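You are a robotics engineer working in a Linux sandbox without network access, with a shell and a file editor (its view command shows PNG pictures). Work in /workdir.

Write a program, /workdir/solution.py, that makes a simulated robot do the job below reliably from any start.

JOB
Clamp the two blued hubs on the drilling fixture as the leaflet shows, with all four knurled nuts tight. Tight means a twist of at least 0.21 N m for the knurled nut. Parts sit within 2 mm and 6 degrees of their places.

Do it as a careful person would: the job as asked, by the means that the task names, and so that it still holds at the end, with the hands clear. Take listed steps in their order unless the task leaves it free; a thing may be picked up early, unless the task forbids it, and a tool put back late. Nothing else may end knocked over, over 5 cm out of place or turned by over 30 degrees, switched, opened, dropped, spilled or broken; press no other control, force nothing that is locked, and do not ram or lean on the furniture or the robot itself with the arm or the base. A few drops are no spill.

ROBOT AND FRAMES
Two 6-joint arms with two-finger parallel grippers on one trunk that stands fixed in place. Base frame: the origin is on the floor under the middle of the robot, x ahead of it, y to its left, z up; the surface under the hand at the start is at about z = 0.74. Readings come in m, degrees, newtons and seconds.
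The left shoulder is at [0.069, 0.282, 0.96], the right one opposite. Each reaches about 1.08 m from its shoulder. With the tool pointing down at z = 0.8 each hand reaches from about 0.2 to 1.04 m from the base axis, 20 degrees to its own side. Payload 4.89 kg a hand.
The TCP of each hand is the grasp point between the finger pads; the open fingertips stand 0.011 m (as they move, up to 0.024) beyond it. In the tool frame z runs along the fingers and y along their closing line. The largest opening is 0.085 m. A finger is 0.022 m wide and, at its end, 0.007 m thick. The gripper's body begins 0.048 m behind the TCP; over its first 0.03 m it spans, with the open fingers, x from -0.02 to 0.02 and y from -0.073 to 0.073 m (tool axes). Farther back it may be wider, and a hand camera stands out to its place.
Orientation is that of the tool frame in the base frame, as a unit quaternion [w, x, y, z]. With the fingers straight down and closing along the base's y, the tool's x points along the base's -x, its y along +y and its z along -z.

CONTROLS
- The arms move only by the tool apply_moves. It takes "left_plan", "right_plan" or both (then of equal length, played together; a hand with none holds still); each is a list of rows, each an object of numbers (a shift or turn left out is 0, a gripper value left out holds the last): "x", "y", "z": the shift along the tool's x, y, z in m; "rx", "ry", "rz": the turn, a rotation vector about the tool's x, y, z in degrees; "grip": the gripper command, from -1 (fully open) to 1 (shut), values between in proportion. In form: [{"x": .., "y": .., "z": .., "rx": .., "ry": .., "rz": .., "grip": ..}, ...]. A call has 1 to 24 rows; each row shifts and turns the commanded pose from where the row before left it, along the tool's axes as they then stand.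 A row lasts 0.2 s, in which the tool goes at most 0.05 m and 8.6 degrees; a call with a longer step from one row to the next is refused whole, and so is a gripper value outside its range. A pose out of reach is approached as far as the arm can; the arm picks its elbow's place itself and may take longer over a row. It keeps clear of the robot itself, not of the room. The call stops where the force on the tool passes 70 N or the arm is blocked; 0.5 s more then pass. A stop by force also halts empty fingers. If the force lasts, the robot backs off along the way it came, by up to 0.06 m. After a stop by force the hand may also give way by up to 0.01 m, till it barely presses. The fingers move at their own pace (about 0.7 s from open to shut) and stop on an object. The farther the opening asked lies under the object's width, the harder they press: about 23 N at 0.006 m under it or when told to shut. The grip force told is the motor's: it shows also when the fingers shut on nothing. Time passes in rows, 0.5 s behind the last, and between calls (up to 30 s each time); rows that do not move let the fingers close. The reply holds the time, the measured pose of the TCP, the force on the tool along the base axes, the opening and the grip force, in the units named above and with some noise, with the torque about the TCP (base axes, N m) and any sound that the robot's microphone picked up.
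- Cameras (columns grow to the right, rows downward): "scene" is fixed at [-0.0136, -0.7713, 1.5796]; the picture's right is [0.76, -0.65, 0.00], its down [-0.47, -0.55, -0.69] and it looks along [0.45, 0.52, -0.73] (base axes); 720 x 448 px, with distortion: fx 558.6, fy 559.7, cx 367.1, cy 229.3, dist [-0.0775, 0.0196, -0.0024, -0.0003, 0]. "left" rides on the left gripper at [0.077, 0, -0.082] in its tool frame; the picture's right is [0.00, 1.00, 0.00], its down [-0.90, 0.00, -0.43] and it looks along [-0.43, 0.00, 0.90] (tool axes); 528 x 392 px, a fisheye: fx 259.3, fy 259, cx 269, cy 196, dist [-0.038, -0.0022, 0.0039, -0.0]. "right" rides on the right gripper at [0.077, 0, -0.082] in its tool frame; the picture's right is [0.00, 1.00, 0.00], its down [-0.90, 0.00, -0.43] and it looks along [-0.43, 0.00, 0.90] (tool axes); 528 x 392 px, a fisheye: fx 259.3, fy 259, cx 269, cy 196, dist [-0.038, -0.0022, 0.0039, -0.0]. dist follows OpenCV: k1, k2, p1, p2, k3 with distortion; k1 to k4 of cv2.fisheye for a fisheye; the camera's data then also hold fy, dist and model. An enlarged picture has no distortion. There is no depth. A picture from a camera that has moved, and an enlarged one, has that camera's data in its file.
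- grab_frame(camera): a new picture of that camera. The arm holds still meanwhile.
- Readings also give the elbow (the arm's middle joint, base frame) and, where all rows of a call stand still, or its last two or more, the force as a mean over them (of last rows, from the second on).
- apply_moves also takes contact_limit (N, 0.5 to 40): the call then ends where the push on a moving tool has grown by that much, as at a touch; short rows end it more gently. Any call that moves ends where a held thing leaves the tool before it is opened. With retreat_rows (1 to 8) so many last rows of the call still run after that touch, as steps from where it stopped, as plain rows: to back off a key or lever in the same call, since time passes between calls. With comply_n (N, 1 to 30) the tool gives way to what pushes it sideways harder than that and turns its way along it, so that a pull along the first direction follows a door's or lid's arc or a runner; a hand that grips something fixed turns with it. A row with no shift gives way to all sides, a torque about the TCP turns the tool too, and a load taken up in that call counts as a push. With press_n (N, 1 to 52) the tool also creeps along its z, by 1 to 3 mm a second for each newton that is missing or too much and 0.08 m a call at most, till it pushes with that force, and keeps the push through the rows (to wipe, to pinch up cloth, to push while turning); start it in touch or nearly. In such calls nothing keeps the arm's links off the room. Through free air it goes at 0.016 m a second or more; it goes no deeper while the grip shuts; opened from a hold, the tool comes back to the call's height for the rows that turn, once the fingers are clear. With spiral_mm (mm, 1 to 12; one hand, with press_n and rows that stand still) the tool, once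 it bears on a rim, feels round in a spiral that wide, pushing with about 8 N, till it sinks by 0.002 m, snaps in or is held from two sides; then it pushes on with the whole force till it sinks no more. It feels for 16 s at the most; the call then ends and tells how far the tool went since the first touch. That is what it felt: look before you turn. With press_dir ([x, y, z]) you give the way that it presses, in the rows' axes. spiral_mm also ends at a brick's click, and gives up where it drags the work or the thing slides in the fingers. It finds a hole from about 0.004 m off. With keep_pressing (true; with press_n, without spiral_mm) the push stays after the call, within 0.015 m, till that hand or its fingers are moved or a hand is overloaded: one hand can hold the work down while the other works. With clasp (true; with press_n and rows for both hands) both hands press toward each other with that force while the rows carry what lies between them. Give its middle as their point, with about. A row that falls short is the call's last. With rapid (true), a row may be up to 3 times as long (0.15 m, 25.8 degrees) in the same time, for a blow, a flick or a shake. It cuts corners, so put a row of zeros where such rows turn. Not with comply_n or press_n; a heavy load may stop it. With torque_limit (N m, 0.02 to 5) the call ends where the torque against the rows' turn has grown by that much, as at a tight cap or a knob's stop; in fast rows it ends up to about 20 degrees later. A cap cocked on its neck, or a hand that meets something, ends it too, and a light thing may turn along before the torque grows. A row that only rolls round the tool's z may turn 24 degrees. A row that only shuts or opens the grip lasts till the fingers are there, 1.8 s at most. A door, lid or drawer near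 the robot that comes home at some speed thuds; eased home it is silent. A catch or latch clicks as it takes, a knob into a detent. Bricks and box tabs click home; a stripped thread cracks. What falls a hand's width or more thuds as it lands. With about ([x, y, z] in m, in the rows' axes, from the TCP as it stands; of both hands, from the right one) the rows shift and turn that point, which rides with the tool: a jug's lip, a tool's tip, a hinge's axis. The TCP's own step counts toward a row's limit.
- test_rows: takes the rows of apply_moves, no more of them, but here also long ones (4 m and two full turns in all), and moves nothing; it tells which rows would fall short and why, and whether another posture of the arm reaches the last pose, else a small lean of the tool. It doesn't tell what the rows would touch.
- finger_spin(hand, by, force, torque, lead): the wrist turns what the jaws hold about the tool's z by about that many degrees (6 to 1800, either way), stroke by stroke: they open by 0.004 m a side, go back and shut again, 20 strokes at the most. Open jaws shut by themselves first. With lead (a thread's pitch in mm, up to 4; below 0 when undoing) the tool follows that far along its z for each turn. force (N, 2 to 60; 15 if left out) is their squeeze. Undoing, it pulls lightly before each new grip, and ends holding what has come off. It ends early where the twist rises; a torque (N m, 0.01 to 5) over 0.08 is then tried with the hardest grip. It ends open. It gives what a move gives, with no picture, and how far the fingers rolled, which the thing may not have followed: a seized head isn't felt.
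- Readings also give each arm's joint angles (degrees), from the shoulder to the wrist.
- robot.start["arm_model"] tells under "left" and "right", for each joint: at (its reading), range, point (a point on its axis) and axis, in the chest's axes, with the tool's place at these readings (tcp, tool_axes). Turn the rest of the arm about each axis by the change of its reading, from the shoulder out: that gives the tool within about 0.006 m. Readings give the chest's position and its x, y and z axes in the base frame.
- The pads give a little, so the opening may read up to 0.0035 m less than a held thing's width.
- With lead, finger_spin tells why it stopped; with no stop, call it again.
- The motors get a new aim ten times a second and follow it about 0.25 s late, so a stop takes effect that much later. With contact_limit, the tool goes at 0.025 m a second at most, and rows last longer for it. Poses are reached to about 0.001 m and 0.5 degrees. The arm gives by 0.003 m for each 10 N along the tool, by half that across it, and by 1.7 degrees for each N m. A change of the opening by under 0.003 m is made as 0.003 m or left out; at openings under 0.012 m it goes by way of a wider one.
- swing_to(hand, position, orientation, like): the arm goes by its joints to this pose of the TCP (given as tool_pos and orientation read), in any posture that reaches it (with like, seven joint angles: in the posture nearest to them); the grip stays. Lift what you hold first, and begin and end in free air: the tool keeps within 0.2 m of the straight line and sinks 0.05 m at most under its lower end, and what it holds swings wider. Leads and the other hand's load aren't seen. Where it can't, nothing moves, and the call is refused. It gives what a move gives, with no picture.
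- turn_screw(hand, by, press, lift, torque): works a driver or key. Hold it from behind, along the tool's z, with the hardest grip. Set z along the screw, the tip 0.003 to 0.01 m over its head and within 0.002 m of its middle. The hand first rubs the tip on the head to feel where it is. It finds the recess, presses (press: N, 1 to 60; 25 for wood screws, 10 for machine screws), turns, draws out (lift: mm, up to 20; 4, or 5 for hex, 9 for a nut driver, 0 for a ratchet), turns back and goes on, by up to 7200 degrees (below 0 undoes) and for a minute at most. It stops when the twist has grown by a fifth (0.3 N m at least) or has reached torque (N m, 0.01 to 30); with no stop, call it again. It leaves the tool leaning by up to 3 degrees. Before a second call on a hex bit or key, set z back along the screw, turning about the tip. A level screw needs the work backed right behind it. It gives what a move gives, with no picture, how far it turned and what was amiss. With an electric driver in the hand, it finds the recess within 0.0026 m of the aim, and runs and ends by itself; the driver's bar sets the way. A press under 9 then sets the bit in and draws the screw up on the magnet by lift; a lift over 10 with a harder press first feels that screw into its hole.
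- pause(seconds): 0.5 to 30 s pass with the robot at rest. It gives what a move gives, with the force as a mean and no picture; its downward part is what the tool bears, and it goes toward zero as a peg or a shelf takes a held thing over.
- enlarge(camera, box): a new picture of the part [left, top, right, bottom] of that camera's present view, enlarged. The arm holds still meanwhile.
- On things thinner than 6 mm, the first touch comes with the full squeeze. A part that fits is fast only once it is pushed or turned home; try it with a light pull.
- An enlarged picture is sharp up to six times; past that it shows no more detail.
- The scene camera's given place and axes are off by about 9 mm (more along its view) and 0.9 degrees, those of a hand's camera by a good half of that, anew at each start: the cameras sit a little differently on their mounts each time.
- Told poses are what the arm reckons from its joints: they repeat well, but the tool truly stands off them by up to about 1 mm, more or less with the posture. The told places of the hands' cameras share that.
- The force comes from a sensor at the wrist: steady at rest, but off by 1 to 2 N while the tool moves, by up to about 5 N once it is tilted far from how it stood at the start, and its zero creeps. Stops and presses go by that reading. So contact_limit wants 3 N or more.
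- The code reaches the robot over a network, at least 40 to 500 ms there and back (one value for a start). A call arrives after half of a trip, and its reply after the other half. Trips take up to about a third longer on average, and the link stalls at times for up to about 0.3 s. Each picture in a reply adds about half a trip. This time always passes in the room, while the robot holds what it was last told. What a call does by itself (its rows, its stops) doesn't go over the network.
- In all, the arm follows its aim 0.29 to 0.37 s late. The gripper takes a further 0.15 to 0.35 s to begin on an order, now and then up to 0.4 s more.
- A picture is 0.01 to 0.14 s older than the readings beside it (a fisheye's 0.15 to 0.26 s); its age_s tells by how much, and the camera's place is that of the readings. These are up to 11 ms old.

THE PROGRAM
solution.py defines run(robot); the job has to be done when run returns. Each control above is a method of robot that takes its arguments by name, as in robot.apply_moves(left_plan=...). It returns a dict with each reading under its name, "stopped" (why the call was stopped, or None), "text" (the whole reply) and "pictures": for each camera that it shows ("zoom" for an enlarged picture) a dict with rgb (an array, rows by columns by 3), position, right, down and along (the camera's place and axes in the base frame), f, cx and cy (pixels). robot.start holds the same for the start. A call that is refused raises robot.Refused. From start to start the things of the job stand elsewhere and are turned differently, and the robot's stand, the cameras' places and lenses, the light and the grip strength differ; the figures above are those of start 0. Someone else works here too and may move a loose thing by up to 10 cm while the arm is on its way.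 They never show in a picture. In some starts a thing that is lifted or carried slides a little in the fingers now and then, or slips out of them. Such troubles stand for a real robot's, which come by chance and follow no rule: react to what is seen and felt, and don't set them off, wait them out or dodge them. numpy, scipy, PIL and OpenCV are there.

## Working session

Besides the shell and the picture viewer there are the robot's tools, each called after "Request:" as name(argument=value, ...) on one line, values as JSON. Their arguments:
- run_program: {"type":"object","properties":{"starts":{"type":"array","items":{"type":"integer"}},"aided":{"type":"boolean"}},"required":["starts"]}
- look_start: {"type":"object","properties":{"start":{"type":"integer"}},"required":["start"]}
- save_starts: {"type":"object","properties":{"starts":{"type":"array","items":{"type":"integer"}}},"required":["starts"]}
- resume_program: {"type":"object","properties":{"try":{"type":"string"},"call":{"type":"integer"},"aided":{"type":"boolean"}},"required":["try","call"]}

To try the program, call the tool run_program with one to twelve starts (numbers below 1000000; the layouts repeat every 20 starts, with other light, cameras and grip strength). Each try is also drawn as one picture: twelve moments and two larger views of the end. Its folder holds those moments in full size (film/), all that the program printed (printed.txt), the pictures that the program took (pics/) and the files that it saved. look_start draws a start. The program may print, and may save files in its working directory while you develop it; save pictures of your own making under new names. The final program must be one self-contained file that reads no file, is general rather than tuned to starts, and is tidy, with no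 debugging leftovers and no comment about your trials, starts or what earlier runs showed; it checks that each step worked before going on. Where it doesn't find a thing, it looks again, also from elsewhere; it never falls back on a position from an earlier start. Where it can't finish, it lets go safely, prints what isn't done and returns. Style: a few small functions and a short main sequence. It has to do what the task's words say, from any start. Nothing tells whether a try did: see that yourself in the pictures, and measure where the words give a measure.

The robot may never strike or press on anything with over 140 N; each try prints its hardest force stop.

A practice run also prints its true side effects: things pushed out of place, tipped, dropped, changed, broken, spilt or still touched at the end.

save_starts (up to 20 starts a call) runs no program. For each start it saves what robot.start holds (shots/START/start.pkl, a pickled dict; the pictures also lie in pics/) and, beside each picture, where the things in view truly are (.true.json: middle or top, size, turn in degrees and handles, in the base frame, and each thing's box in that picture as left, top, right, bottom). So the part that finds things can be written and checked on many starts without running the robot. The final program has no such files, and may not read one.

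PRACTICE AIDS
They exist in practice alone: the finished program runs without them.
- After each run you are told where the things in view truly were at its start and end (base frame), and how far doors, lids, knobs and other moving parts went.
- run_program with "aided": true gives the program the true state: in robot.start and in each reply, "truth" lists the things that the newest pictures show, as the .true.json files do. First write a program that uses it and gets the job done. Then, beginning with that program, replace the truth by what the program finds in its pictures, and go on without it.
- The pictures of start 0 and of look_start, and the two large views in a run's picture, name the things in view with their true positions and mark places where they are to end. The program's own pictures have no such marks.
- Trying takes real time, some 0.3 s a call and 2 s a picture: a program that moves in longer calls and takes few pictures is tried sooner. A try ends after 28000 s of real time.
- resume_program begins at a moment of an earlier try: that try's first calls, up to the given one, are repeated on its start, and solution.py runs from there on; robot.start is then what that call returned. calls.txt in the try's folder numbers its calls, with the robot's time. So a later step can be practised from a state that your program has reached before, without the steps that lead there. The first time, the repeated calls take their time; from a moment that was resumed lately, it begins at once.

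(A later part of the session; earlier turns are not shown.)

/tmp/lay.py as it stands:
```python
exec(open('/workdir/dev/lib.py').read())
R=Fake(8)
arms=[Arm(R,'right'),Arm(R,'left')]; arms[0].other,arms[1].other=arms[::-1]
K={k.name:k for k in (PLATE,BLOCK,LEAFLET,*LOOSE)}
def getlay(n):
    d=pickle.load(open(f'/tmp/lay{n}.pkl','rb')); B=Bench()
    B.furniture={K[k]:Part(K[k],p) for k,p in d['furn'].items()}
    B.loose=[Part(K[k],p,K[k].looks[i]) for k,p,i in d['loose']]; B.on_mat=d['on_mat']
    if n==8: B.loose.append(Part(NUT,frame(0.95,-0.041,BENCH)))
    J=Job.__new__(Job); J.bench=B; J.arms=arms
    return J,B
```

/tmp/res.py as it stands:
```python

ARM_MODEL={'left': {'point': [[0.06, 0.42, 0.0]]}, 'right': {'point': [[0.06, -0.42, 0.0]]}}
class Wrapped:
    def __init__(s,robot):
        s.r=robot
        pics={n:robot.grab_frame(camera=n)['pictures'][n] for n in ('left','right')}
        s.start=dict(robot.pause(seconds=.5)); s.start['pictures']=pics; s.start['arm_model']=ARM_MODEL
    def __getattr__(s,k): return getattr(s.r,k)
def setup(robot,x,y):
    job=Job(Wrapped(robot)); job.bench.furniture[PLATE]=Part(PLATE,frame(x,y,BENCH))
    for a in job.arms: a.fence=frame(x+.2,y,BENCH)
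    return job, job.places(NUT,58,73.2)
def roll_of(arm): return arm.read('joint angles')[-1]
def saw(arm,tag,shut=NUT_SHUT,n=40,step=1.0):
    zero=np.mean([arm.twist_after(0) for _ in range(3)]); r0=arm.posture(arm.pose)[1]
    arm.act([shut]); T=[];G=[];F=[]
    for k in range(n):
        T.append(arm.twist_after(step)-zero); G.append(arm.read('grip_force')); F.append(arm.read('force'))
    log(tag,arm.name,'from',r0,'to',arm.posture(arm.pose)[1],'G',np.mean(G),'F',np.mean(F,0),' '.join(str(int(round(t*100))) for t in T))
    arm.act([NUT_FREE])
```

View /tmp/m.png

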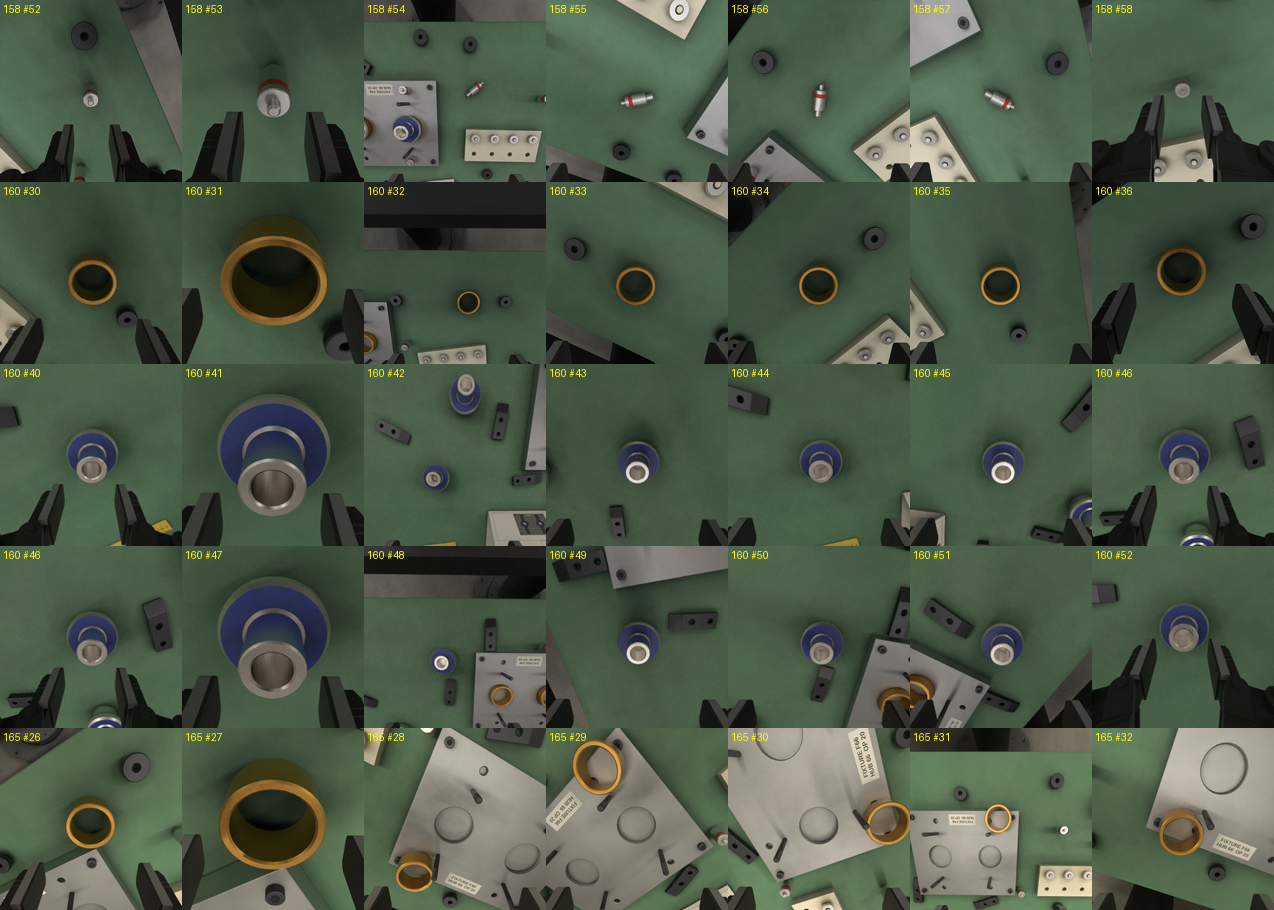

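View /tmp/m2.png

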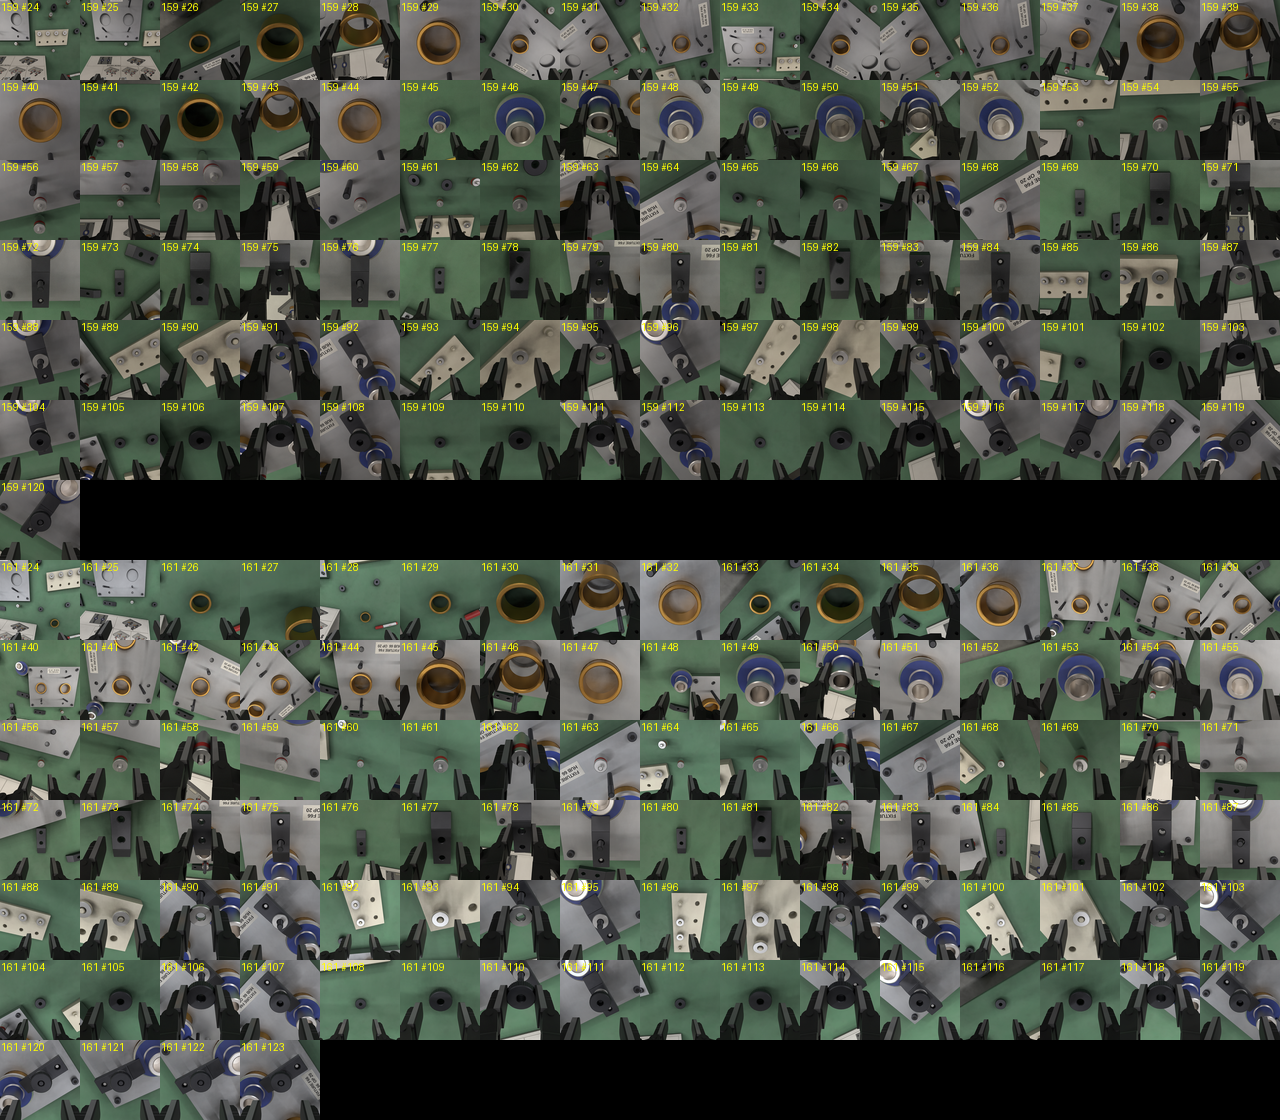

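View /tmp/m3.png

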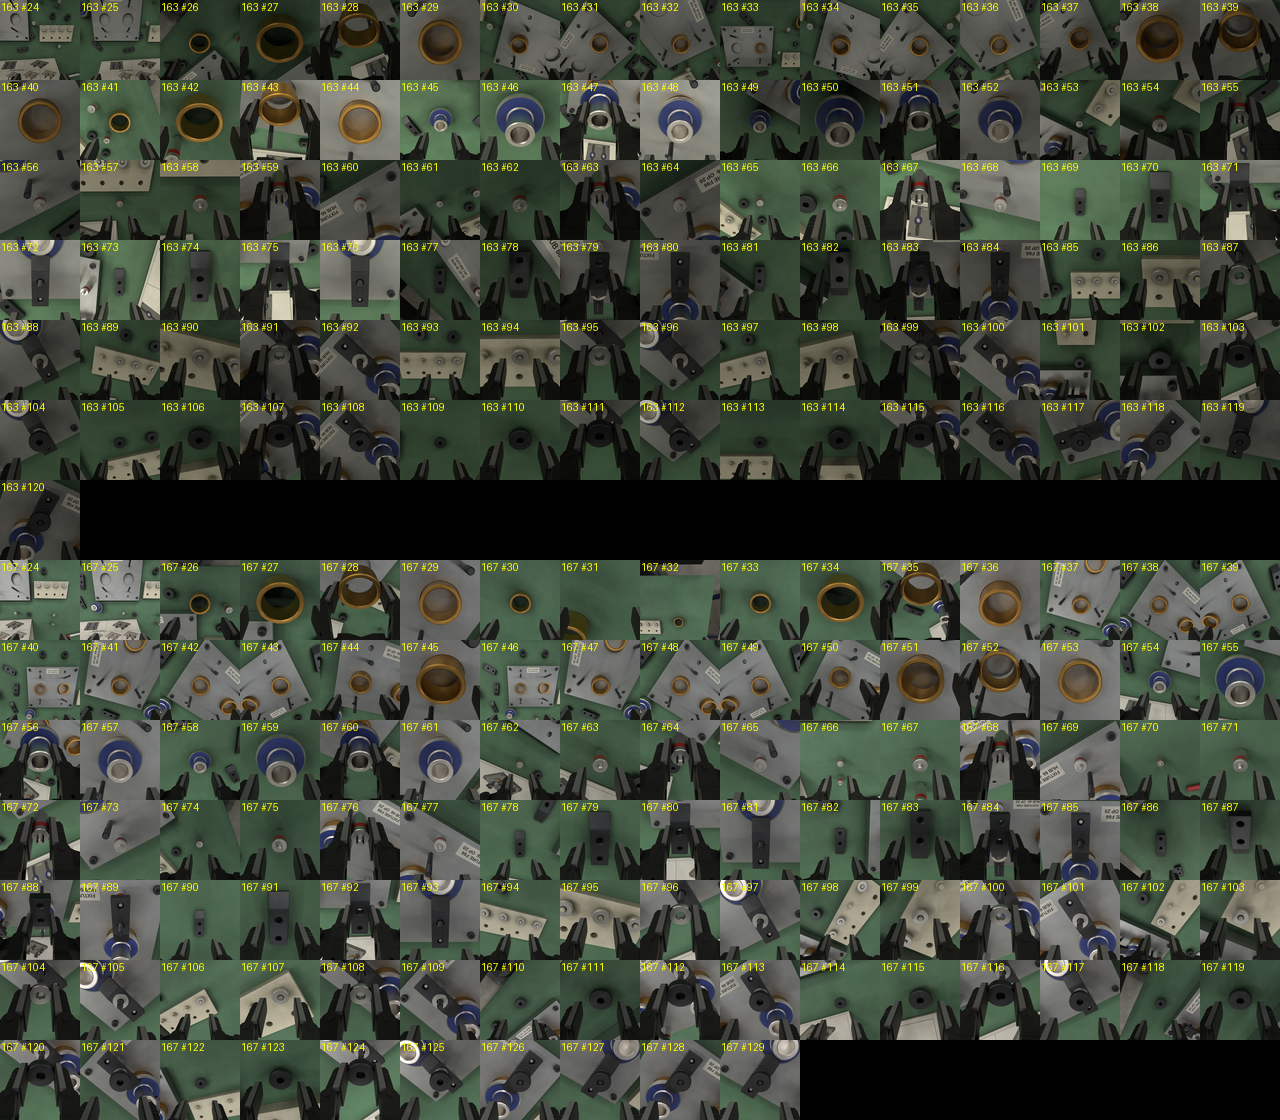

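Request:
run_program(starts=[228,169,170,171,172,173,174,235,177,178,180,184])

```text
start 228: the program ran to its end; ended at 1445 s after 742 calls; force stops 0; side effects: none; picture: runs/053_start228/film.png
truly, at the start (base frame, m): nest ring middle [0.676, 0.07, 0.756], turned 75.0 degrees; blued hub middle [0.831, -0.27, 0.776], turned -172.0 degrees; nest ring middle [0.686, 0.174, 0.756], turned -32.0 degrees; blued hub middle [0.637, -0.49, 0.776], turned -164.0 degrees; heel post middle [0.823, 0.416, 0.765], turned 78.0 degrees; strap clamp middle [0.924, -0.355, 0.746], turned 116.0 degrees; thick washer middle [0.803, 0.275, 0.768], turned -80.0 degrees; heel post middle [0.766, 0.342, 0.765], turned -162.0 degrees; strap clamp middle [0.818, -0.435, 0.746], turned 176.0 degrees; thick washer middle [0.812, 0.226, 0.768], turned -80.0 degrees; heel post middle [0.987, 0.124, 0.765], turned -8.0 degrees; strap clamp middle [0.796, -0.52, 0.746], turned 99.0 degrees; thick washer middle [0.821, 0.177, 0.768], turned -80.0 degrees; heel post middle [0.699, 0.345, 0.765], turned -135.0 degrees; strap clamp middle [0.648, -0.384, 0.746], turned -149.0 degrees; thick washer middle [0.829, 0.127, 0.768], turned -80.0 degrees
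truly, at the end (base frame, m): nest ring middle [0.795, -0.035, 0.769], turned 16.0 degrees; blued hub middle [0.794, -0.165, 0.795], turned -156.0 degrees; nest ring middle [0.794, -0.165, 0.769], turned -46.0 degrees; blued hub middle [0.795, -0.035, 0.795], turned -134.0 degrees; heel post middle [0.882, -0.035, 0.779], turned 63.0 degrees; strap clamp middle [0.855, -0.035, 0.802], turned -91.0 degrees; thick washer middle [0.737, -0.034, 0.81], turned -80.0 degrees; heel post middle [0.708, -0.165, 0.779], turned -167.0 degrees; strap clamp middle [0.735, -0.165, 0.802], turned 88.0 degrees; thick washer middle [0.852, -0.165, 0.81], turned -76.0 degrees; heel post middle [0.882, -0.165, 0.779], turned -24.0 degrees; strap clamp middle [0.735, -0.035, 0.802], turned 89.0 degrees; thick washer middle [0.737, -0.164, 0.81], turned -61.0 degrees; heel post middle [0.708, -0.035, 0.779], turned -166.0 degrees; strap clamp middle [0.855, -0.165, 0.802], turned -91.0 degrees; thick washer middle [0.853, -0.035, 0.81], turned -59.0 degrees
Both hubs are clamped.
Twist on the nuts in N m: 0.337, 0.347, 0.332, 0.383

start 169: the program ran to its end; ended at 1206 s after 696 calls; force stops 0; side effects: none; picture: runs/053_start169/film.png
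truly, at the start (base frame, m): nest ring middle [0.449, -0.006, 0.756], turned -158.0 degrees; blued hub middle [0.543, -0.374, 0.776], turned -174.0 degrees; nest ring middle [0.477, 0.391, 0.756], turned 0.0 degrees; blued hub middle [0.732, -0.059, 0.776], turned -35.0 degrees; heel post middle [0.75, 0.185, 0.765], turned -43.0 degrees; strap clamp middle [0.636, -0.19, 0.746], turned -58.0 degrees; thick washer middle [0.593, 0.412, 0.768], turned -73.0 degrees; heel post middle [0.746, 0.051, 0.765], turned 14.0 degrees; strap clamp middle [0.755, -0.309, 0.746], turned -170.0 degrees; thick washer middle [0.607, 0.364, 0.768], turned -73.0 degrees; heel post middle [0.592, 0.496, 0.765], turned -135.0 degrees; strap clamp middle [0.427, -0.125, 0.746], turned -100.0 degrees; thick washer middle [0.621, 0.316, 0.768], turned -73.0 degrees; heel post middle [0.752, 0.138, 0.765], turned -14.0 degrees; strap clamp middle [0.643, -0.091, 0.746], turned 159.0 degrees; thick washer middle [0.636, 0.268, 0.768], turned -73.0 degrees
truly, at the end (base frame, m): nest ring middle [0.595, 0.035, 0.769], turned -174.0 degrees; blued hub middle [0.594, 0.035, 0.795], turned -130.0 degrees; nest ring middle [0.595, 0.165, 0.769], turned -29.0 degrees; blued hub middle [0.594, 0.165, 0.795], turned -5.0 degrees; heel post middle [0.682, 0.165, 0.779], turned -58.0 degrees; strap clamp middle [0.655, 0.035, 0.802], turned -90.0 degrees; thick washer middle [0.537, 0.166, 0.81], turned -116.0 degrees; heel post middle [0.508, 0.035, 0.779], turned -1.0 degrees; strap clamp middle [0.535, 0.165, 0.802], turned 88.0 degrees; thick washer middle [0.653, 0.035, 0.81], turned -123.0 degrees; heel post middle [0.508, 0.165, 0.779], turned 178.0 degrees; strap clamp middle [0.655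, 0.165, 0.802], turned -90.0 degrees; thick washer middle [0.653, 0.165, 0.81], turned -78.0 degrees; heel post middle [0.682, 0.035, 0.779], turned -14.0 degrees; strap clamp middle [0.535, 0.035, 0.802], turned 89.0 degrees; thick washer middle [0.537, 0.035, 0.81], turned -103.0 degrees
Both hubs are clamped.
Twist on the nuts in N m: 0.422, 0.370, 0.342, 0.320

start 170: the program ran to its end; ended at 1246 s after 716 calls; force stops 0; side effects: none; picture: runs/053_start170/film.png
truly, at the start (base frame, m): nest ring middle [0.286, 0.133, 0.756], turned 146.0 degrees; blued hub middle [0.382, -0.236, 0.776], turned 99.0 degrees; nest ring middle [0.357, 0.316, 0.756], turned 27.0 degrees; blued hub middle [0.501, -0.375, 0.776], turned 115.0 degrees; heel post middle [0.331, 0.236, 0.765], turned -152.0 degrees; strap clamp middle [0.291, -0.413, 0.746], turned -11.0 degrees; thick washer middle [0.492, 0.325, 0.768], turned -90.0 degrees; heel post middle [0.26, 0.203, 0.765], turned 30.0 degrees; strap clamp middle [0.488, -0.234, 0.746], turned -117.0 degrees; thick washer middle [0.492, 0.275, 0.768], turned -90.0 degrees; heel post middle [0.449, 0.179, 0.765], turned -172.0 degrees; strap clamp middle [0.628, -0.235, 0.746], turned 171.0 degrees; thick washer middle [0.492, 0.225, 0.768], turned -90.0 degrees; heel post middle [0.28, -0.063, 0.765], turned -115.0 degrees; strap clamp middle [0.425, -0.555, 0.746], turned -168.0 degrees; thick washer middle [0.492, 0.175, 0.768], turned -90.0 degrees
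truly, at the end (base frame, m): nest ring middle [0.445, 0.015, 0.769], turned 115.0 degrees; blued hub middle [0.445, 0.015, 0.795], turned 130.0 degrees; nest ring middle [0.445, -0.115, 0.769], turned 27.0 degrees; blued hub middle [0.446, -0.115, 0.795], turned 150.0 degrees; heel post middle [0.358, 0.015, 0.779], turned 178.0 degrees; strap clamp middle [0.385, 0.015, 0.802], turned 89.0 degrees; thick washer middle [0.503, 0.016, 0.81], turned -126.0 degrees; heel post middle [0.532, -0.115, 0.779], turned -90.0 degrees; strap clamp middle [0.505, -0.115, 0.802], turned -91.0 degrees; thick washer middle [0.387, -0.114, 0.81], turned 147.0 degrees; heel post middle [0.532, 0.015, 0.779], turned 157.0 degrees; strap clamp middle [0.385, -0.115, 0.802], turned 89.0 degrees; thick washer middle [0.387, 0.016, 0.81], turned -126.0 degrees; heel post middle [0.358, -0.115, 0.779], turned -101.0 degrees; strap clamp middle [0.505, 0.016, 0.802], turned -91.0 degrees; thick washer middle [0.503, -0.115, 0.81], turned -77.0 degrees
Both hubs are clamped.
Twist on the nuts in N m: 0.422, 0.380, 0.425, 0.395

start 171: the program ran to its end; ended at 376 s after 203 calls; force stops 0; side effects: none; picture: runs/053_start171/film.png
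truly, at the start (base frame, m): nest ring middle [0.575, 0.447, 0.756], turned -29.0 degrees; blued hub middle [0.837, -0.327, 0.776], turned 4.0 degrees; nest ring middle [0.88, 0.329, 0.756], turned -71.0 degrees; blued hub middle [0.663, -0.234, 0.776], turned -8.0 degrees; heel post middle [0.8, 0.447, 0.765], turned 29.0 degrees; strap clamp middle [0.525, -0.175, 0.746], turned 120.0 degrees; thick washer middle [0.742, 0.375, 0.768], turned -90.0 degrees; heel post middle [0.677, 0.198, 0.765], turned 99.0 degrees; strap clamp middle [0.641, -0.41, 0.746], turned 43.0 degrees; thick washer middle [0.742, 0.325, 0.768], turned -90.0 degrees; heel post middle [0.705, 0.145, 0.765], turned -162.0 degrees; strap clamp middle [0.568, -0.269, 0.746], turned 62.0 degrees; thick washer middle [0.742, 0.275, 0.768], turned -90.0 degrees; heel post middle [0.572, 0.005, 0.765], turned 19.0 degrees; strap clamp middle [0.804, -0.176, 0.746], turned -175.0 degrees; thick washer middle [0.742, 0.225, 0.768], turned -90.0 degrees
truly, at the end (base frame, m): nest ring middle [0.695, -0.065, 0.769], turned -72.0 degrees; blued hub middle [0.695, 0.065, 0.795], turned 34.0 degrees; nest ring middle [0.695, 0.065, 0.769], turned -87.0 degrees; blued hub middle [0.695, -0.065, 0.795], turned 6.0 degrees; heel post middle [0.782, -0.065, 0.779], turned -1.0 degrees; strap clamp middle [0.525, -0.175, 0.746], turned 120.0 degrees; thick washer middle [0.742, 0.375, 0.768], turned -90.0 degrees; heel post middle [0.608, -0.065, 0.779], turned 85.0 degrees; strap clamp middle [0.641, -0.41, 0.746], turned 43.0 degrees; thick washer middle [0.742, 0.325, 0.768], turned -90.0 degrees; heel post middle [0.782, 0.065, 0.779], turned -133.0 degrees; strap clamp middle [0.568, -0.269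, 0.746], turned 62.0 degrees; thick washer middle [0.742, 0.275, 0.768], turned -90.0 degrees; heel post middle [0.608, 0.065, 0.779], turned 19.0 degrees; strap clamp middle [0.804, -0.176, 0.746], turned -175.0 degrees; thick washer middle [0.742, 0.225, 0.768], turned -90.0 degrees
Stopped: the left arm did not get to its place (out of reach).
Not done: 4 strap(s) to put in place, 4 washer(s) to put in place, 4 knurled nut(s) to put in place, 4 nut(s) to tighten.
Twist on the nuts in N m: none

start 172: the program ran to its end; ended at 1366 s after 745 calls; force stops 0; side effects: none; picture: runs/053_start172/film.png
truly, at the start (base frame, m): nest ring middle [0.316, -0.019, 0.756], turned 108.0 degrees; blued hub middle [0.451, -0.11, 0.776], turned 94.0 degrees; nest ring middle [0.464, 0.532, 0.756], turned 82.0 degrees; blued hub middle [0.74, -0.252, 0.776], turned 109.0 degrees; heel post middle [0.415, 0.28, 0.765], turned 49.0 degrees; strap clamp middle [0.566, -0.155, 0.746], turned -64.0 degrees; thick washer middle [0.55, 0.392, 0.768], turned -92.0 degrees; heel post middle [0.422, 0.237, 0.765], turned 142.0 degrees; strap clamp middle [0.454, -0.205, 0.746], turned 164.0 degrees; thick washer middle [0.548, 0.343, 0.768], turned -92.0 degrees; heel post middle [0.386, 0.502, 0.765], turned 69.0 degrees; strap clamp middle [0.63, -0.34, 0.746], turned -159.0 degrees; thick washer middle [0.546, 0.293, 0.768], turned -92.0 degrees; heel post middle [0.364, 0.359, 0.765], turned 18.0 degrees; strap clamp middle [0.348, -0.209, 0.746], turned -112.0 degrees; thick washer middle [0.544, 0.243, 0.768], turned -92.0 degrees
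truly, at the end (base frame, m): nest ring middle [0.495, -0.015, 0.769], turned 123.0 degrees; blued hub middle [0.495, -0.015, 0.795], turned 94.0 degrees; nest ring middle [0.495, 0.115, 0.769], turned 18.0 degrees; blued hub middle [0.496, 0.115, 0.795], turned 151.0 degrees; heel post middle [0.582, 0.115, 0.779], turned 18.0 degrees; strap clamp middle [0.555, 0.115, 0.802], turned -92.0 degrees; thick washer middle [0.554, 0.115, 0.81], turned -116.0 degrees; heel post middle [0.408, 0.116, 0.779], turned 111.0 degrees; strap clamp middle [0.435, -0.015, 0.802], turned 88.0 degrees; thick washer middle [0.437, -0.014, 0.81], turned -63.0 degrees; heel post middle [0.408, -0.015, 0.779], turned 38.0 degrees; strap clamp middle [0.555, -0.015, 0.802], turned -92.0 degrees; thick washer middle [0.436, 0.115, 0.81], turned -105.0 degrees; heel post middle [0.582, -0.015, 0.779], turned 17.0 degrees; strap clamp middle [0.435, 0.115, 0.802], turned 89.0 degrees; thick washer middle [0.553, -0.015, 0.81], turned -36.0 degrees
Both hubs are clamped.
Twist on the nuts in N m: 0.405, 0.438, 0.405, 0.350

start 173: the program ran to its end; ended at 1418 s after 715 calls; force stops 0; side effects: none; picture: runs/053_start173/film.png
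truly, at the start (base frame, m): nest ring middle [0.525, 0.021, 0.756], turned 90.0 degrees; blued hub middle [0.477, -0.142, 0.776], turned -98.0 degrees; nest ring middle [0.506, 0.274, 0.756], turned -10.0 degrees; blued hub middle [0.537, -0.557, 0.776], turned -139.0 degrees; heel post middle [0.779, 0.259, 0.765], turned 81.0 degrees; strap clamp middle [0.683, -0.328, 0.746], turned 149.0 degrees; thick washer middle [0.668, 0.25, 0.768], turned -87.0 degrees; heel post middle [0.837, 0.209, 0.765], turned -13.0 degrees; strap clamp middle [0.585, -0.343, 0.746], turned -140.0 degrees; thick washer middle [0.67, 0.2, 0.768], turned -87.0 degrees; heel post middle [0.844, 0.307, 0.765], turned 48.0 degrees; strap clamp middle [0.781, -0.404, 0.746], turned -114.0 degrees; thick washer middle [0.673, 0.15, 0.768], turned -87.0 degrees; heel post middle [0.689, 0.036, 0.765], turned 84.0 degrees; strap clamp middle [0.701, -0.552, 0.746], turned 89.0 degrees; thick washer middle [0.675, 0.1, 0.768], turned -87.0 degrees
truly, at the end (base frame, m): nest ring middle [0.645, -0.215, 0.769], turned 14.0 degrees; blued hub middle [0.645, -0.086, 0.795], turned -98.0 degrees; nest ring middle [0.645, -0.085, 0.769], turned -41.0 degrees; blued hub middle [0.645, -0.215, 0.795], turned -109.0 degrees; heel post middle [0.558, -0.085, 0.779], turned 51.0 degrees; strap clamp middle [0.585, -0.215, 0.802], turned 89.0 degrees; thick washer middle [0.703, -0.085, 0.81], turned -149.0 degrees; heel post middle [0.558, -0.215, 0.779], turned -44.0 degrees; strap clamp middle [0.705, -0.085, 0.802], turned -90.0 degrees; thick washer middle [0.587, -0.084, 0.81], turned -104.0 degrees; heel post middle [0.732, -0.215, 0.779], turned 18.0 degrees; strap clamp middle [0.705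, -0.215, 0.802], turned -90.0 degrees; thick washer middle [0.586, -0.215, 0.81], turned -122.0 degrees; heel post middle [0.732, -0.085, 0.779], turned 70.0 degrees; strap clamp middle [0.585, -0.085, 0.802], turned 89.0 degrees; thick washer middle [0.703, -0.215, 0.81], turned -117.0 degrees
Both hubs are clamped.
Twist on the nuts in N m: 0.435, 0.463, 0.398, 0.380

start 174: the program ran to its end; ended at 1331 s after 702 calls; force stops 0; side effects: none; picture: runs/053_start174/film.png
truly, at the start (base frame, m): nest ring middle [0.465, 0.301, 0.756], turned 106.0 degrees; blued hub middle [0.736, -0.437, 0.776], turned 79.0 degrees; nest ring middle [0.434, 0.147, 0.756], turned -132.0 degrees; blued hub middle [0.649, -0.558, 0.776], turned -94.0 degrees; heel post middle [0.594, 0.007, 0.765], turned -160.0 degrees; strap clamp middle [0.639, -0.474, 0.746], turned 99.0 degrees; thick washer middle [0.647, 0.201, 0.768], turned -84.0 degrees; heel post middle [0.702, 0.287, 0.765], turned -47.0 degrees; strap clamp middle [0.485, -0.336, 0.746], turned 7.0 degrees; thick washer middle [0.652, 0.151, 0.768], turned -84.0 degrees; heel post middle [0.563, 0.082, 0.765], turned -9.0 degrees; strap clamp middle [0.45, -0.447, 0.746], turned -24.0 degrees; thick washer middle [0.657, 0.101, 0.768], turned -84.0 degrees; heel post middle [0.404, -0.096, 0.765], turned -144.0 degrees; strap clamp middle [0.607, -0.328, 0.746], turned 128.0 degrees; thick washer middle [0.663, 0.052, 0.768], turned -84.0 degrees
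truly, at the end (base frame, m): nest ring middle [0.545, -0.215, 0.769], turned 63.0 degrees; blued hub middle [0.545, -0.215, 0.795], turned 109.0 degrees; nest ring middle [0.545, -0.085, 0.769], turned -147.0 degrees; blued hub middle [0.545, -0.086, 0.795], turned -49.0 degrees; heel post middle [0.632, -0.085, 0.779], turned 124.0 degrees; strap clamp middle [0.485, -0.085, 0.802], turned 88.0 degrees; thick washer middle [0.487, -0.084, 0.81], turned -122.0 degrees; heel post middle [0.458, -0.215, 0.779], turned -77.0 degrees; strap clamp middle [0.605, -0.215, 0.802], turned -91.0 degrees; thick washer middle [0.603, -0.215, 0.81], turned -121.0 degrees; heel post middle [0.632, -0.215, 0.779], turned -39.0 degrees; strap clamp middle [0.605, -0.085, 0.802], turned -91.0 degrees; thick washer middle [0.487, -0.215, 0.81], turned -113.0 degrees; heel post middle [0.458, -0.085, 0.779], turned -130.0 degrees; strap clamp middle [0.485, -0.215, 0.802], turned 90.0 degrees; thick washer middle [0.603, -0.085, 0.81], turned -126.0 degrees
Both hubs are clamped.
Twist on the nuts in N m: 0.290, 0.297, 0.320, 0.290

start 235: the program ran to its end; ended at 1289 s after 715 calls; force stops 0; side effects: none; picture: runs/053_start235/film.png
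truly, at the start (base frame, m): nest ring middle [0.433, -0.086, 0.756], turned 83.0 degrees; blued hub middle [0.437, -0.208, 0.776], turned 35.0 degrees; nest ring middle [0.443, 0.033, 0.756], turned 101.0 degrees; blued hub middle [0.541, -0.418, 0.776], turned 78.0 degrees; heel post middle [0.759, 0.271, 0.765], turned 11.0 degrees; strap clamp middle [0.559, -0.574, 0.746], turned 24.0 degrees; thick washer middle [0.647, 0.244, 0.768], turned -85.0 degrees; heel post middle [0.544, 0.388, 0.765], turned 136.0 degrees; strap clamp middle [0.725, -0.227, 0.746], turned -23.0 degrees; thick washer middle [0.651, 0.195, 0.768], turned -85.0 degrees; heel post middle [0.475, 0.284, 0.765], turned -143.0 degrees; strap clamp middle [0.685, -0.344, 0.746], turned -173.0 degrees; thick washer middle [0.656, 0.145, 0.768], turned -85.0 degrees; heel post middle [0.772, 0.074, 0.765], turned -86.0 degrees; strap clamp middle [0.641, -0.533, 0.746], turned 91.0 degrees; thick washer middle [0.66, 0.095, 0.768], turned -85.0 degrees
truly, at the end (base frame, m): nest ring middle [0.595, -0.165, 0.769], turned 69.0 degrees; blued hub middle [0.595, -0.036, 0.795], turned 50.0 degrees; nest ring middle [0.595, -0.035, 0.769], turned 100.0 degrees; blued hub middle [0.595, -0.165, 0.795], turned 108.0 degrees; heel post middle [0.682, -0.035, 0.779], turned -19.0 degrees; strap clamp middle [0.535, -0.035, 0.802], turned 90.0 degrees; thick washer middle [0.653, -0.036, 0.81], turned -112.0 degrees; heel post middle [0.508, -0.035, 0.779], turned 91.0 degrees; strap clamp middle [0.655, -0.035, 0.802], turned -92.0 degrees; thick washer middle [0.653, -0.166, 0.81], turned -129.0 degrees; heel post middle [0.682, -0.165, 0.779], turned -174.0 degrees; strap clamp middle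 [0.655, -0.165, 0.802], turned -91.0 degrees; thick washer middle [0.537, -0.035, 0.81], turned -99.0 degrees; heel post middle [0.508, -0.165, 0.779], turned -102.0 degrees; strap clamp middle [0.535, -0.165, 0.802], turned 88.0 degrees; thick washer middle [0.537, -0.164, 0.81], turned -79.0 degrees
Both hubs are clamped.
Twist on the nuts in N m: 0.627, 0.490, 0.578, 0.595

start 177: the program ran to its end; ended at 1421 s after 808 calls; force stops 0; side effects: none; picture: runs/053_start177/film.png
truly, at the start (base frame, m): nest ring middle [0.378, 0.214, 0.756], turned 153.0 degrees; blued hub middle [0.644, -0.454, 0.776], turned -80.0 degrees; nest ring middle [0.43, 0.384, 0.756], turned -69.0 degrees; blued hub middle [0.355, -0.554, 0.776], turned 81.0 degrees; heel post middle [0.559, 0.28, 0.765], turned -51.0 degrees; strap clamp middle [0.342, -0.231, 0.746], turned -7.0 degrees; thick washer middle [0.561, 0.216, 0.768], turned -84.0 degrees; heel post middle [0.387, 0.282, 0.765], turned 74.0 degrees; strap clamp middle [0.609, -0.291, 0.746], turned -104.0 degrees; thick washer middle [0.567, 0.166, 0.768], turned -84.0 degrees; heel post middle [0.328, -0.036, 0.765], turned 135.0 degrees; strap clamp middle [0.511, -0.287, 0.746], turned -170.0 degrees; thick washer middle [0.572, 0.116, 0.768], turned -84.0 degrees; heel post middle [0.632, -0.216, 0.765], turned -139.0 degrees; strap clamp middle [0.509, -0.461, 0.746], turned -41.0 degrees; thick washer middle [0.578, 0.067, 0.768], turned -84.0 degrees
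truly, at the end (base frame, m): nest ring middle [0.494, -0.165, 0.769], turned 154.0 degrees; blued hub middle [0.494, -0.165, 0.795], turned -50.0 degrees; nest ring middle [0.495, -0.035, 0.769], turned -114.0 degrees; blued hub middle [0.495, -0.035, 0.795], turned 137.0 degrees; heel post middle [0.582, -0.035, 0.779], turned -81.0 degrees; strap clamp middle [0.435, -0.035, 0.802], turned 89.0 degrees; thick washer middle [0.437, -0.165, 0.81], turned -141.0 degrees; heel post middle [0.408, -0.165, 0.779], turned 29.0 degrees; strap clamp middle [0.555, -0.165, 0.802], turned -90.0 degrees; thick washer middle [0.553, -0.165, 0.81], turned -135.0 degrees; heel post middle [0.408, -0.035, 0.779], turned 120.0 degrees; strap clamp middle [0.435, -0.165, 0.802], turned 89.0 degrees; thick washer middle [0.436, -0.035, 0.81], turned -101.0 degrees; heel post middle [0.582, -0.165, 0.779], turned -124.0 degrees; strap clamp middle [0.555, -0.035, 0.802], turned -91.0 degrees; thick washer middle [0.553, -0.035, 0.81], turned -58.0 degrees
Both hubs are clamped.
Twist on the nuts in N m: 0.290, 0.250, 0.305, 0.260

start 178: the program ran to its end; ended at 1402 s after 783 calls; force stops 0; side effects: none; picture: runs/053_start178/film.png
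truly, at the start (base frame, m): nest ring middle [0.359, 0.12, 0.756], turned -9.0 degrees; blued hub middle [0.404, -0.26, 0.776], turned 85.0 degrees; nest ring middle [0.633, 0.256, 0.756], turned -149.0 degrees; blued hub middle [0.579, -0.459, 0.776], turned -117.0 degrees; heel post middle [0.593, 0.13, 0.765], turned 112.0 degrees; strap clamp middle [0.418, -0.381, 0.746], turned 176.0 degrees; thick washer middle [0.477, 0.284, 0.768], turned -91.0 degrees; heel post middle [0.533, 0.07, 0.765], turned -59.0 degrees; strap clamp middle [0.288, -0.157, 0.746], turned -36.0 degrees; thick washer middle [0.476, 0.234, 0.768], turned -91.0 degrees; heel post middle [0.375, 0.295, 0.765], turned -177.0 degrees; strap clamp middle [0.405, -0.497, 0.746], turned -132.0 degrees; thick washer middle [0.475, 0.184, 0.768], turned -91.0 degrees; heel post middle [0.287, 0.175, 0.765], turned -50.0 degrees; strap clamp middle [0.518, -0.613, 0.746], turned 129.0 degrees; thick washer middle [0.474, 0.134, 0.768], turned -91.0 degrees
truly, at the end (base frame, m): nest ring middle [0.446, -0.165, 0.769], turned -24.0 degrees; blued hub middle [0.444, -0.034, 0.795], turned 117.0 degrees; nest ring middle [0.444, -0.035, 0.769], turned -178.0 degrees; blued hub middle [0.446, -0.165, 0.795], turned -89.0 degrees; heel post middle [0.358, -0.035, 0.779], turned 96.0 degrees; strap clamp middle [0.505, -0.035, 0.802], turned -90.0 degrees; thick washer middle [0.387, -0.165, 0.81], turned -126.0 degrees; heel post middle [0.532, -0.035, 0.779], turned -90.0 degrees; strap clamp middle [0.385, -0.165, 0.802], turned 88.0 degrees; thick washer middle [0.502, -0.035, 0.81], turned -110.0 degrees; heel post middle [0.358, -0.165, 0.779], turned -177.0 degrees; strap clamp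 middle [0.385, -0.035, 0.802], turned 89.0 degrees; thick washer middle [0.503, -0.165, 0.81], turned -73.0 degrees; heel post middle [0.532, -0.165, 0.779], turned -95.0 degrees; strap clamp middle [0.505, -0.165, 0.802], turned -91.0 degrees; thick washer middle [0.388, -0.035, 0.81], turned -141.0 degrees
Both hubs are clamped.
Twist on the nuts in N m: 0.267, 0.263, 0.245, 0.255

start 180: the program ran to its end; ended at 1252 s after 735 calls; force stops 0; side effects: none; picture: runs/053_start180/film.png
truly, at the start (base frame, m): nest ring middle [0.317, 0.082, 0.756], turned -56.0 degrees; blued hub middle [0.406, -0.437, 0.776], turned -52.0 degrees; nest ring middle [0.345, 0.214, 0.756], turned -92.0 degrees; blued hub middle [0.575, -0.505, 0.776], turned -22.0 degrees; heel post middle [0.566, -0.058, 0.765], turned 69.0 degrees; strap clamp middle [0.293, -0.249, 0.746], turned -87.0 degrees; thick washer middle [0.48, 0.228, 0.768], turned -82.0 degrees; heel post middle [0.32, -0.116, 0.765], turned -83.0 degrees; strap clamp middle [0.58, -0.267, 0.746], turned -173.0 degrees; thick washer middle [0.487, 0.179, 0.768], turned -82.0 degrees; heel post middle [0.455, 0.025, 0.765], turned -13.0 degrees; strap clamp middle [0.446, -0.352, 0.746], turned -97.0 degrees; thick washer middle [0.494, 0.129, 0.768], turned -82.0 degrees; heel post middle [0.59, 0.025, 0.765], turned -20.0 degrees; strap clamp middle [0.47, -0.606, 0.746], turned 155.0 degrees; thick washer middle [0.501, 0.08, 0.768], turned -82.0 degrees
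truly, at the end (base frame, m): nest ring middle [0.445, -0.085, 0.769], turned -70.0 degrees; blued hub middle [0.445, -0.085, 0.795], turned 9.0 degrees; nest ring middle [0.445, -0.215, 0.769], turned -135.0 degrees; blued hub middle [0.445, -0.215, 0.795], turned 18.0 degrees; heel post middle [0.532, -0.085, 0.779], turned 84.0 degrees; strap clamp middle [0.385, -0.085, 0.802], turned 89.0 degrees; thick washer middle [0.503, -0.084, 0.81], turned -81.0 degrees; heel post middle [0.358, -0.085, 0.779], turned -69.0 degrees; strap clamp middle [0.385, -0.215, 0.802], turned 90.0 degrees; thick washer middle [0.387, -0.215, 0.81], turned -67.0 degrees; heel post middle [0.358, -0.215, 0.779], turned -13.0 degrees; strap clamp middle [0.505, -0.085, 0.802], turned -92.0 degrees; thick washer middle [0.503, -0.215, 0.81], turned -90.0 degrees; heel post middle [0.532, -0.215, 0.779], turned -35.0 degrees; strap clamp middle [0.505, -0.216, 0.802], turned -90.0 degrees; thick washer middle [0.387, -0.085, 0.81], turned -121.0 degrees
Both hubs are clamped.
Twist on the nuts in N m: 0.370, 0.355, 0.365, 0.363

start 184: the program ran to its end; ended at 1614 s after 867 calls; force stops 0; side effects: none; picture: runs/053_start184/film.png
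truly, at the start (base frame, m): nest ring middle [0.301, 0.29, 0.756], turned -58.0 degrees; blued hub middle [0.329, -0.088, 0.776], turned 152.0 degrees; nest ring middle [0.467, 0.362, 0.756], turned -133.0 degrees; blued hub middle [0.453, -0.316, 0.776], turned 178.0 degrees; heel post middle [0.466, 0.272, 0.765], turned 11.0 degrees; strap clamp middle [0.593, -0.368, 0.746], turned -140.0 degrees; thick washer middle [0.542, 0.275, 0.768], turned -90.0 degrees; heel post middle [0.337, 0.012, 0.749], turned -77.0 degrees; strap clamp middle [0.565, -0.478, 0.746], turned 134.0 degrees; thick washer middle [0.542, 0.225, 0.768], turned -90.0 degrees; heel post middle [0.333, 0.101, 0.765], turned -42.0 degrees; strap clamp middle [0.648, -0.04, 0.746], turned -13.0 degrees; thick washer middle [0.542, 0.175, 0.768], turned -90.0 degrees; heel post middle [0.67, 0.203, 0.765], turned 164.0 degrees; strap clamp middle [0.341, -0.515, 0.746], turned -172.0 degrees; thick washer middle [0.542, 0.125, 0.768], turned -90.0 degrees
truly, at the end (base frame, m): nest ring middle [0.495, -0.165, 0.769], turned -90.0 degrees; blued hub middle [0.494, -0.036, 0.795], turned 152.0 degrees; nest ring middle [0.495, -0.035, 0.769], turned -177.0 degrees; blued hub middle [0.495, -0.165, 0.795], turned -167.0 degrees; heel post middle [0.408, -0.035, 0.779], turned -20.0 degrees; strap clamp middle [0.555, -0.165, 0.802], turned -92.0 degrees; thick washer middle [0.553, -0.035, 0.81], turned -103.0 degrees; heel post middle [0.582, -0.165, 0.779], turned -65.0 degrees; strap clamp middle [0.435, -0.165, 0.802], turned 90.0 degrees; thick washer middle [0.437, -0.165, 0.81], turned -154.0 degrees; heel post middle [0.408, -0.165, 0.779], turned -42.0 degrees; strap clamp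 middle [0.555, -0.035, 0.802], turned -91.0 degrees; thick washer middle [0.553, -0.165, 0.81], turned -125.0 degrees; heel post middle [0.582, -0.035, 0.779], turned 149.0 degrees; strap clamp middle [0.435, -0.035, 0.802], turned 89.0 degrees; thick washer middle [0.437, -0.035, 0.81], turned -104.0 degrees
Both hubs are clamped.
Twist on the nuts in N m: 0.415, 0.420, 0.495, 0.465
```

```bash
cd /workdir && tail -25 runs/053_start171/calls.txt; ls runs/053_start171 runs/053_start171/pics | tail -12; cat dev/build.sh; cat /tmp/mkprobe.py; for d in runs/053_start*; do echo "$d pauses: $(grep -c pause $d/calls.txt) pics $(grep -c enlarge $d/calls.txt)"; done
```

```text
179 333.0 s apply_moves
180 335.8 s apply_moves
181 337.6 s apply_moves
182 339.2 s apply_moves
183 339.3 s enlarge
184 339.8 s test_rows
185 344.2 s apply_moves
186 345.2 s apply_moves
187 345.3 s enlarge
188 347.4 s apply_moves
189 347.5 s enlarge
190 350.2 s apply_moves
191 351.8 s apply_moves
192 352.0 s test_rows
193 357.7 s apply_moves
194 359.7 s apply_moves
195 359.8 s enlarge
196 361.5 s apply_moves
197 364.5 s apply_moves
198 366.5 s apply_moves
199 368.1 s apply_moves
200 368.2 s enlarge
201 374.0 s apply_moves
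202 375.0 s apply_moves
203 376.0 s apply_moves
208_zoom.json
208_zoom.png
214_zoom.json
214_zoom.png
218_zoom.json
218_zoom.png
220_zoom.json
220_zoom.png
227_zoom.json
227_zoom.png
232_zoom.json
232_zoom.png
#!/bin/bash
cd /workdir; (for f in src/*.py; do cat $f; printf '\n\n'; done; cat dev/tail.py; [ -n "$1" ] && cat $1) > solution.py; python3 -c "exec(open('solution.py').read())"
# usage: mkprobe run layout body  -> /tmp/p2.py with the run's calibration as literals
exec(open('/tmp/lay.py').read())
run,n=sys.argv[1],int(sys.argv[2])
S=load(run); J,B=getlay(n)
mounts={s['hand']:s['mount'].tolist() for s,v in S}
cal=[[float(t) for t in x.replace('[',' ').replace(']',' ').split()[3:6]] for x in open(glob.glob(f'/workdir/runs/{run}*/log.txt')[0],errors='ignore') if 'calibrated' in x]
out=open('/tmp/res.py').read().split('def setup')[0]+f'''
def setup(robot):
    job=Job(Wrapped(robot)); B=job.bench; cal={cal}
    P=[frame(c[0]*MM,c[1]*MM,BENCH,c[2]) for c in cal]
    B.furniture[PLATE]=Part(PLATE,P[0])
    B.furniture[BLOCK]=Part(BLOCK,np.array({B.furniture[BLOCK].pose.tolist()}),quality=.8)
    B.furniture[LEAFLET]=Part(LEAFLET,np.array({B.furniture[LEAFLET].pose.tolist()}),quality=.8)
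    B.on_mat[{np.flatnonzero(B.on_mat).tolist()}]=True
    K={{k.name:k for k in LOOSE}}
    B.loose=[Part(K[k],np.array(p),quality=.7) for k,p in {[(p.kind.name,p.pose.round(5).tolist()) for p in B.loose]}]
    for a in job.arms: a.mount=np.array({mounts}[a.name]); a.fence=B.furniture[LEAFLET].pose
    job.arms[1].bias=P[0]@inv(P[1]); job.arms[1].aim=job.arms[1].pose
    return job,B
'''+open(sys.argv[3]).read()
open('/tmp/p2.py','w').write(out)
runs/053_start169 pauses: 0 pics 110
runs/053_start170 pauses: 0 pics 113
runs/053_start171 pauses: 0 pics 61
runs/053_start172 pauses: 0 pics 124
runs/053_start173 pauses: 0 pics 113
runs/053_start174 pauses: 0 pics 110
runs/053_start177 pauses: 3 pics 132
runs/053_start178 pauses: 0 pics 111
runs/053_start180 pauses: 0 pics 115
runs/053_start184 pauses: 3 pics 153
runs/053_start228 pauses: 0 pics 116
runs/053_start235 pauses: 0 pics 113
```

View /workdir/runs/053_start171/film.png

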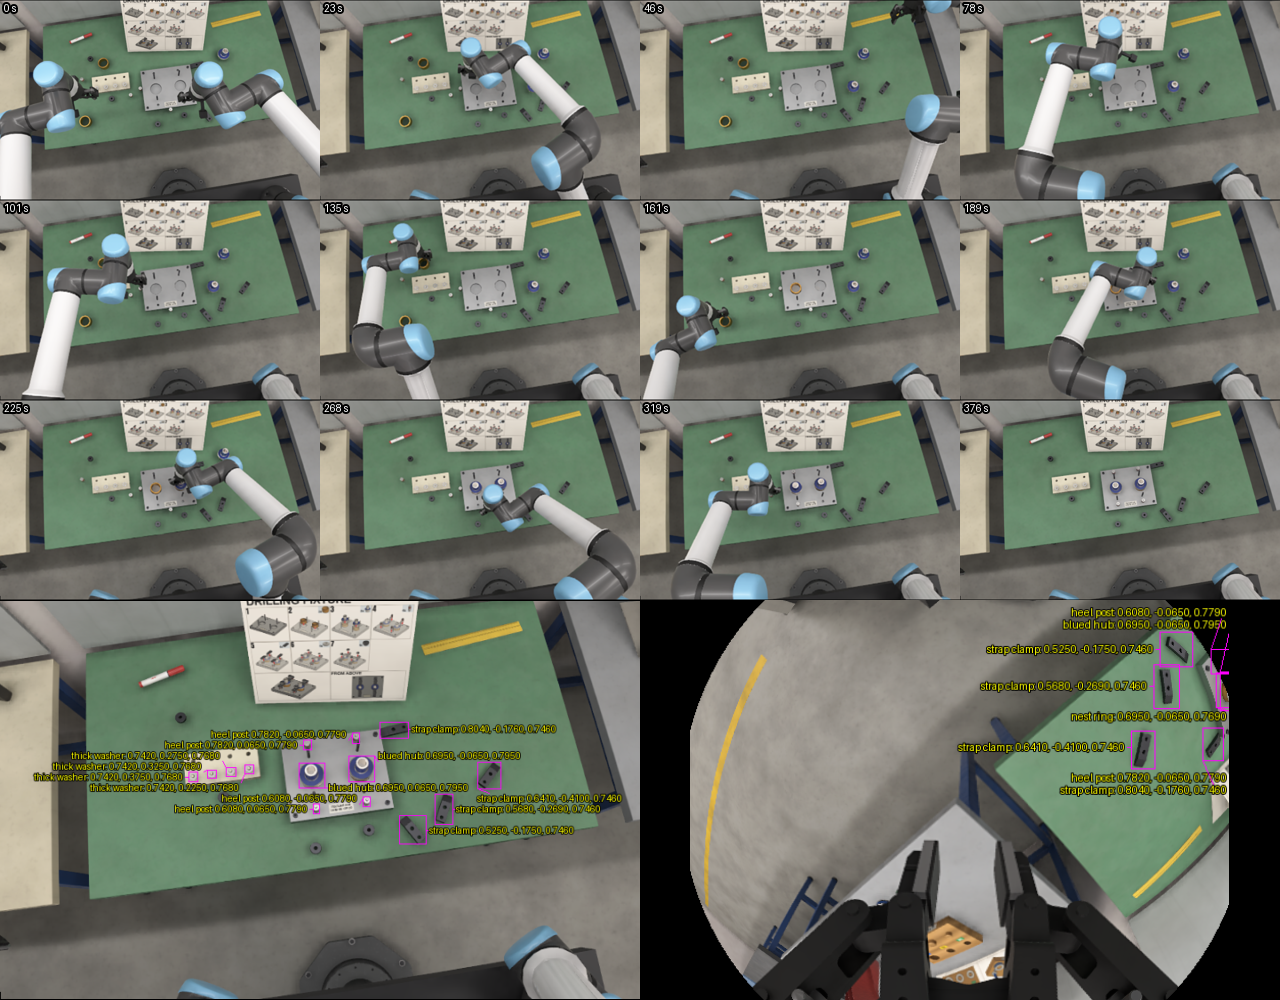

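```bash
cd /workdir && cat > solution.py <<'E'
def run(robot):
    s = robot.start
    print({k: v for k, v in s.items() if k.startswith("left") or k in ("stopped", "time_s")})
    print(s["text"][:1500])
    print(s.get("arm_model", {}).get("left"))
    r = robot.pause(seconds=1)
    print({k: v for k, v in r.items() if k.startswith("left")})
E
cat runs/053_start171/pics/232_zoom.json
```

```text
{"position": [0.6906, -0.0399, 0.9666], "right": [0.2614, 0.9652, 0.0066], "down": [0.7358, -0.2037, 0.6459], "along": [0.6248, -0.1639, -0.7634], "f": 967.0, "cx": 292.3, "cy": 493.1, "age_s": 0.165}
```

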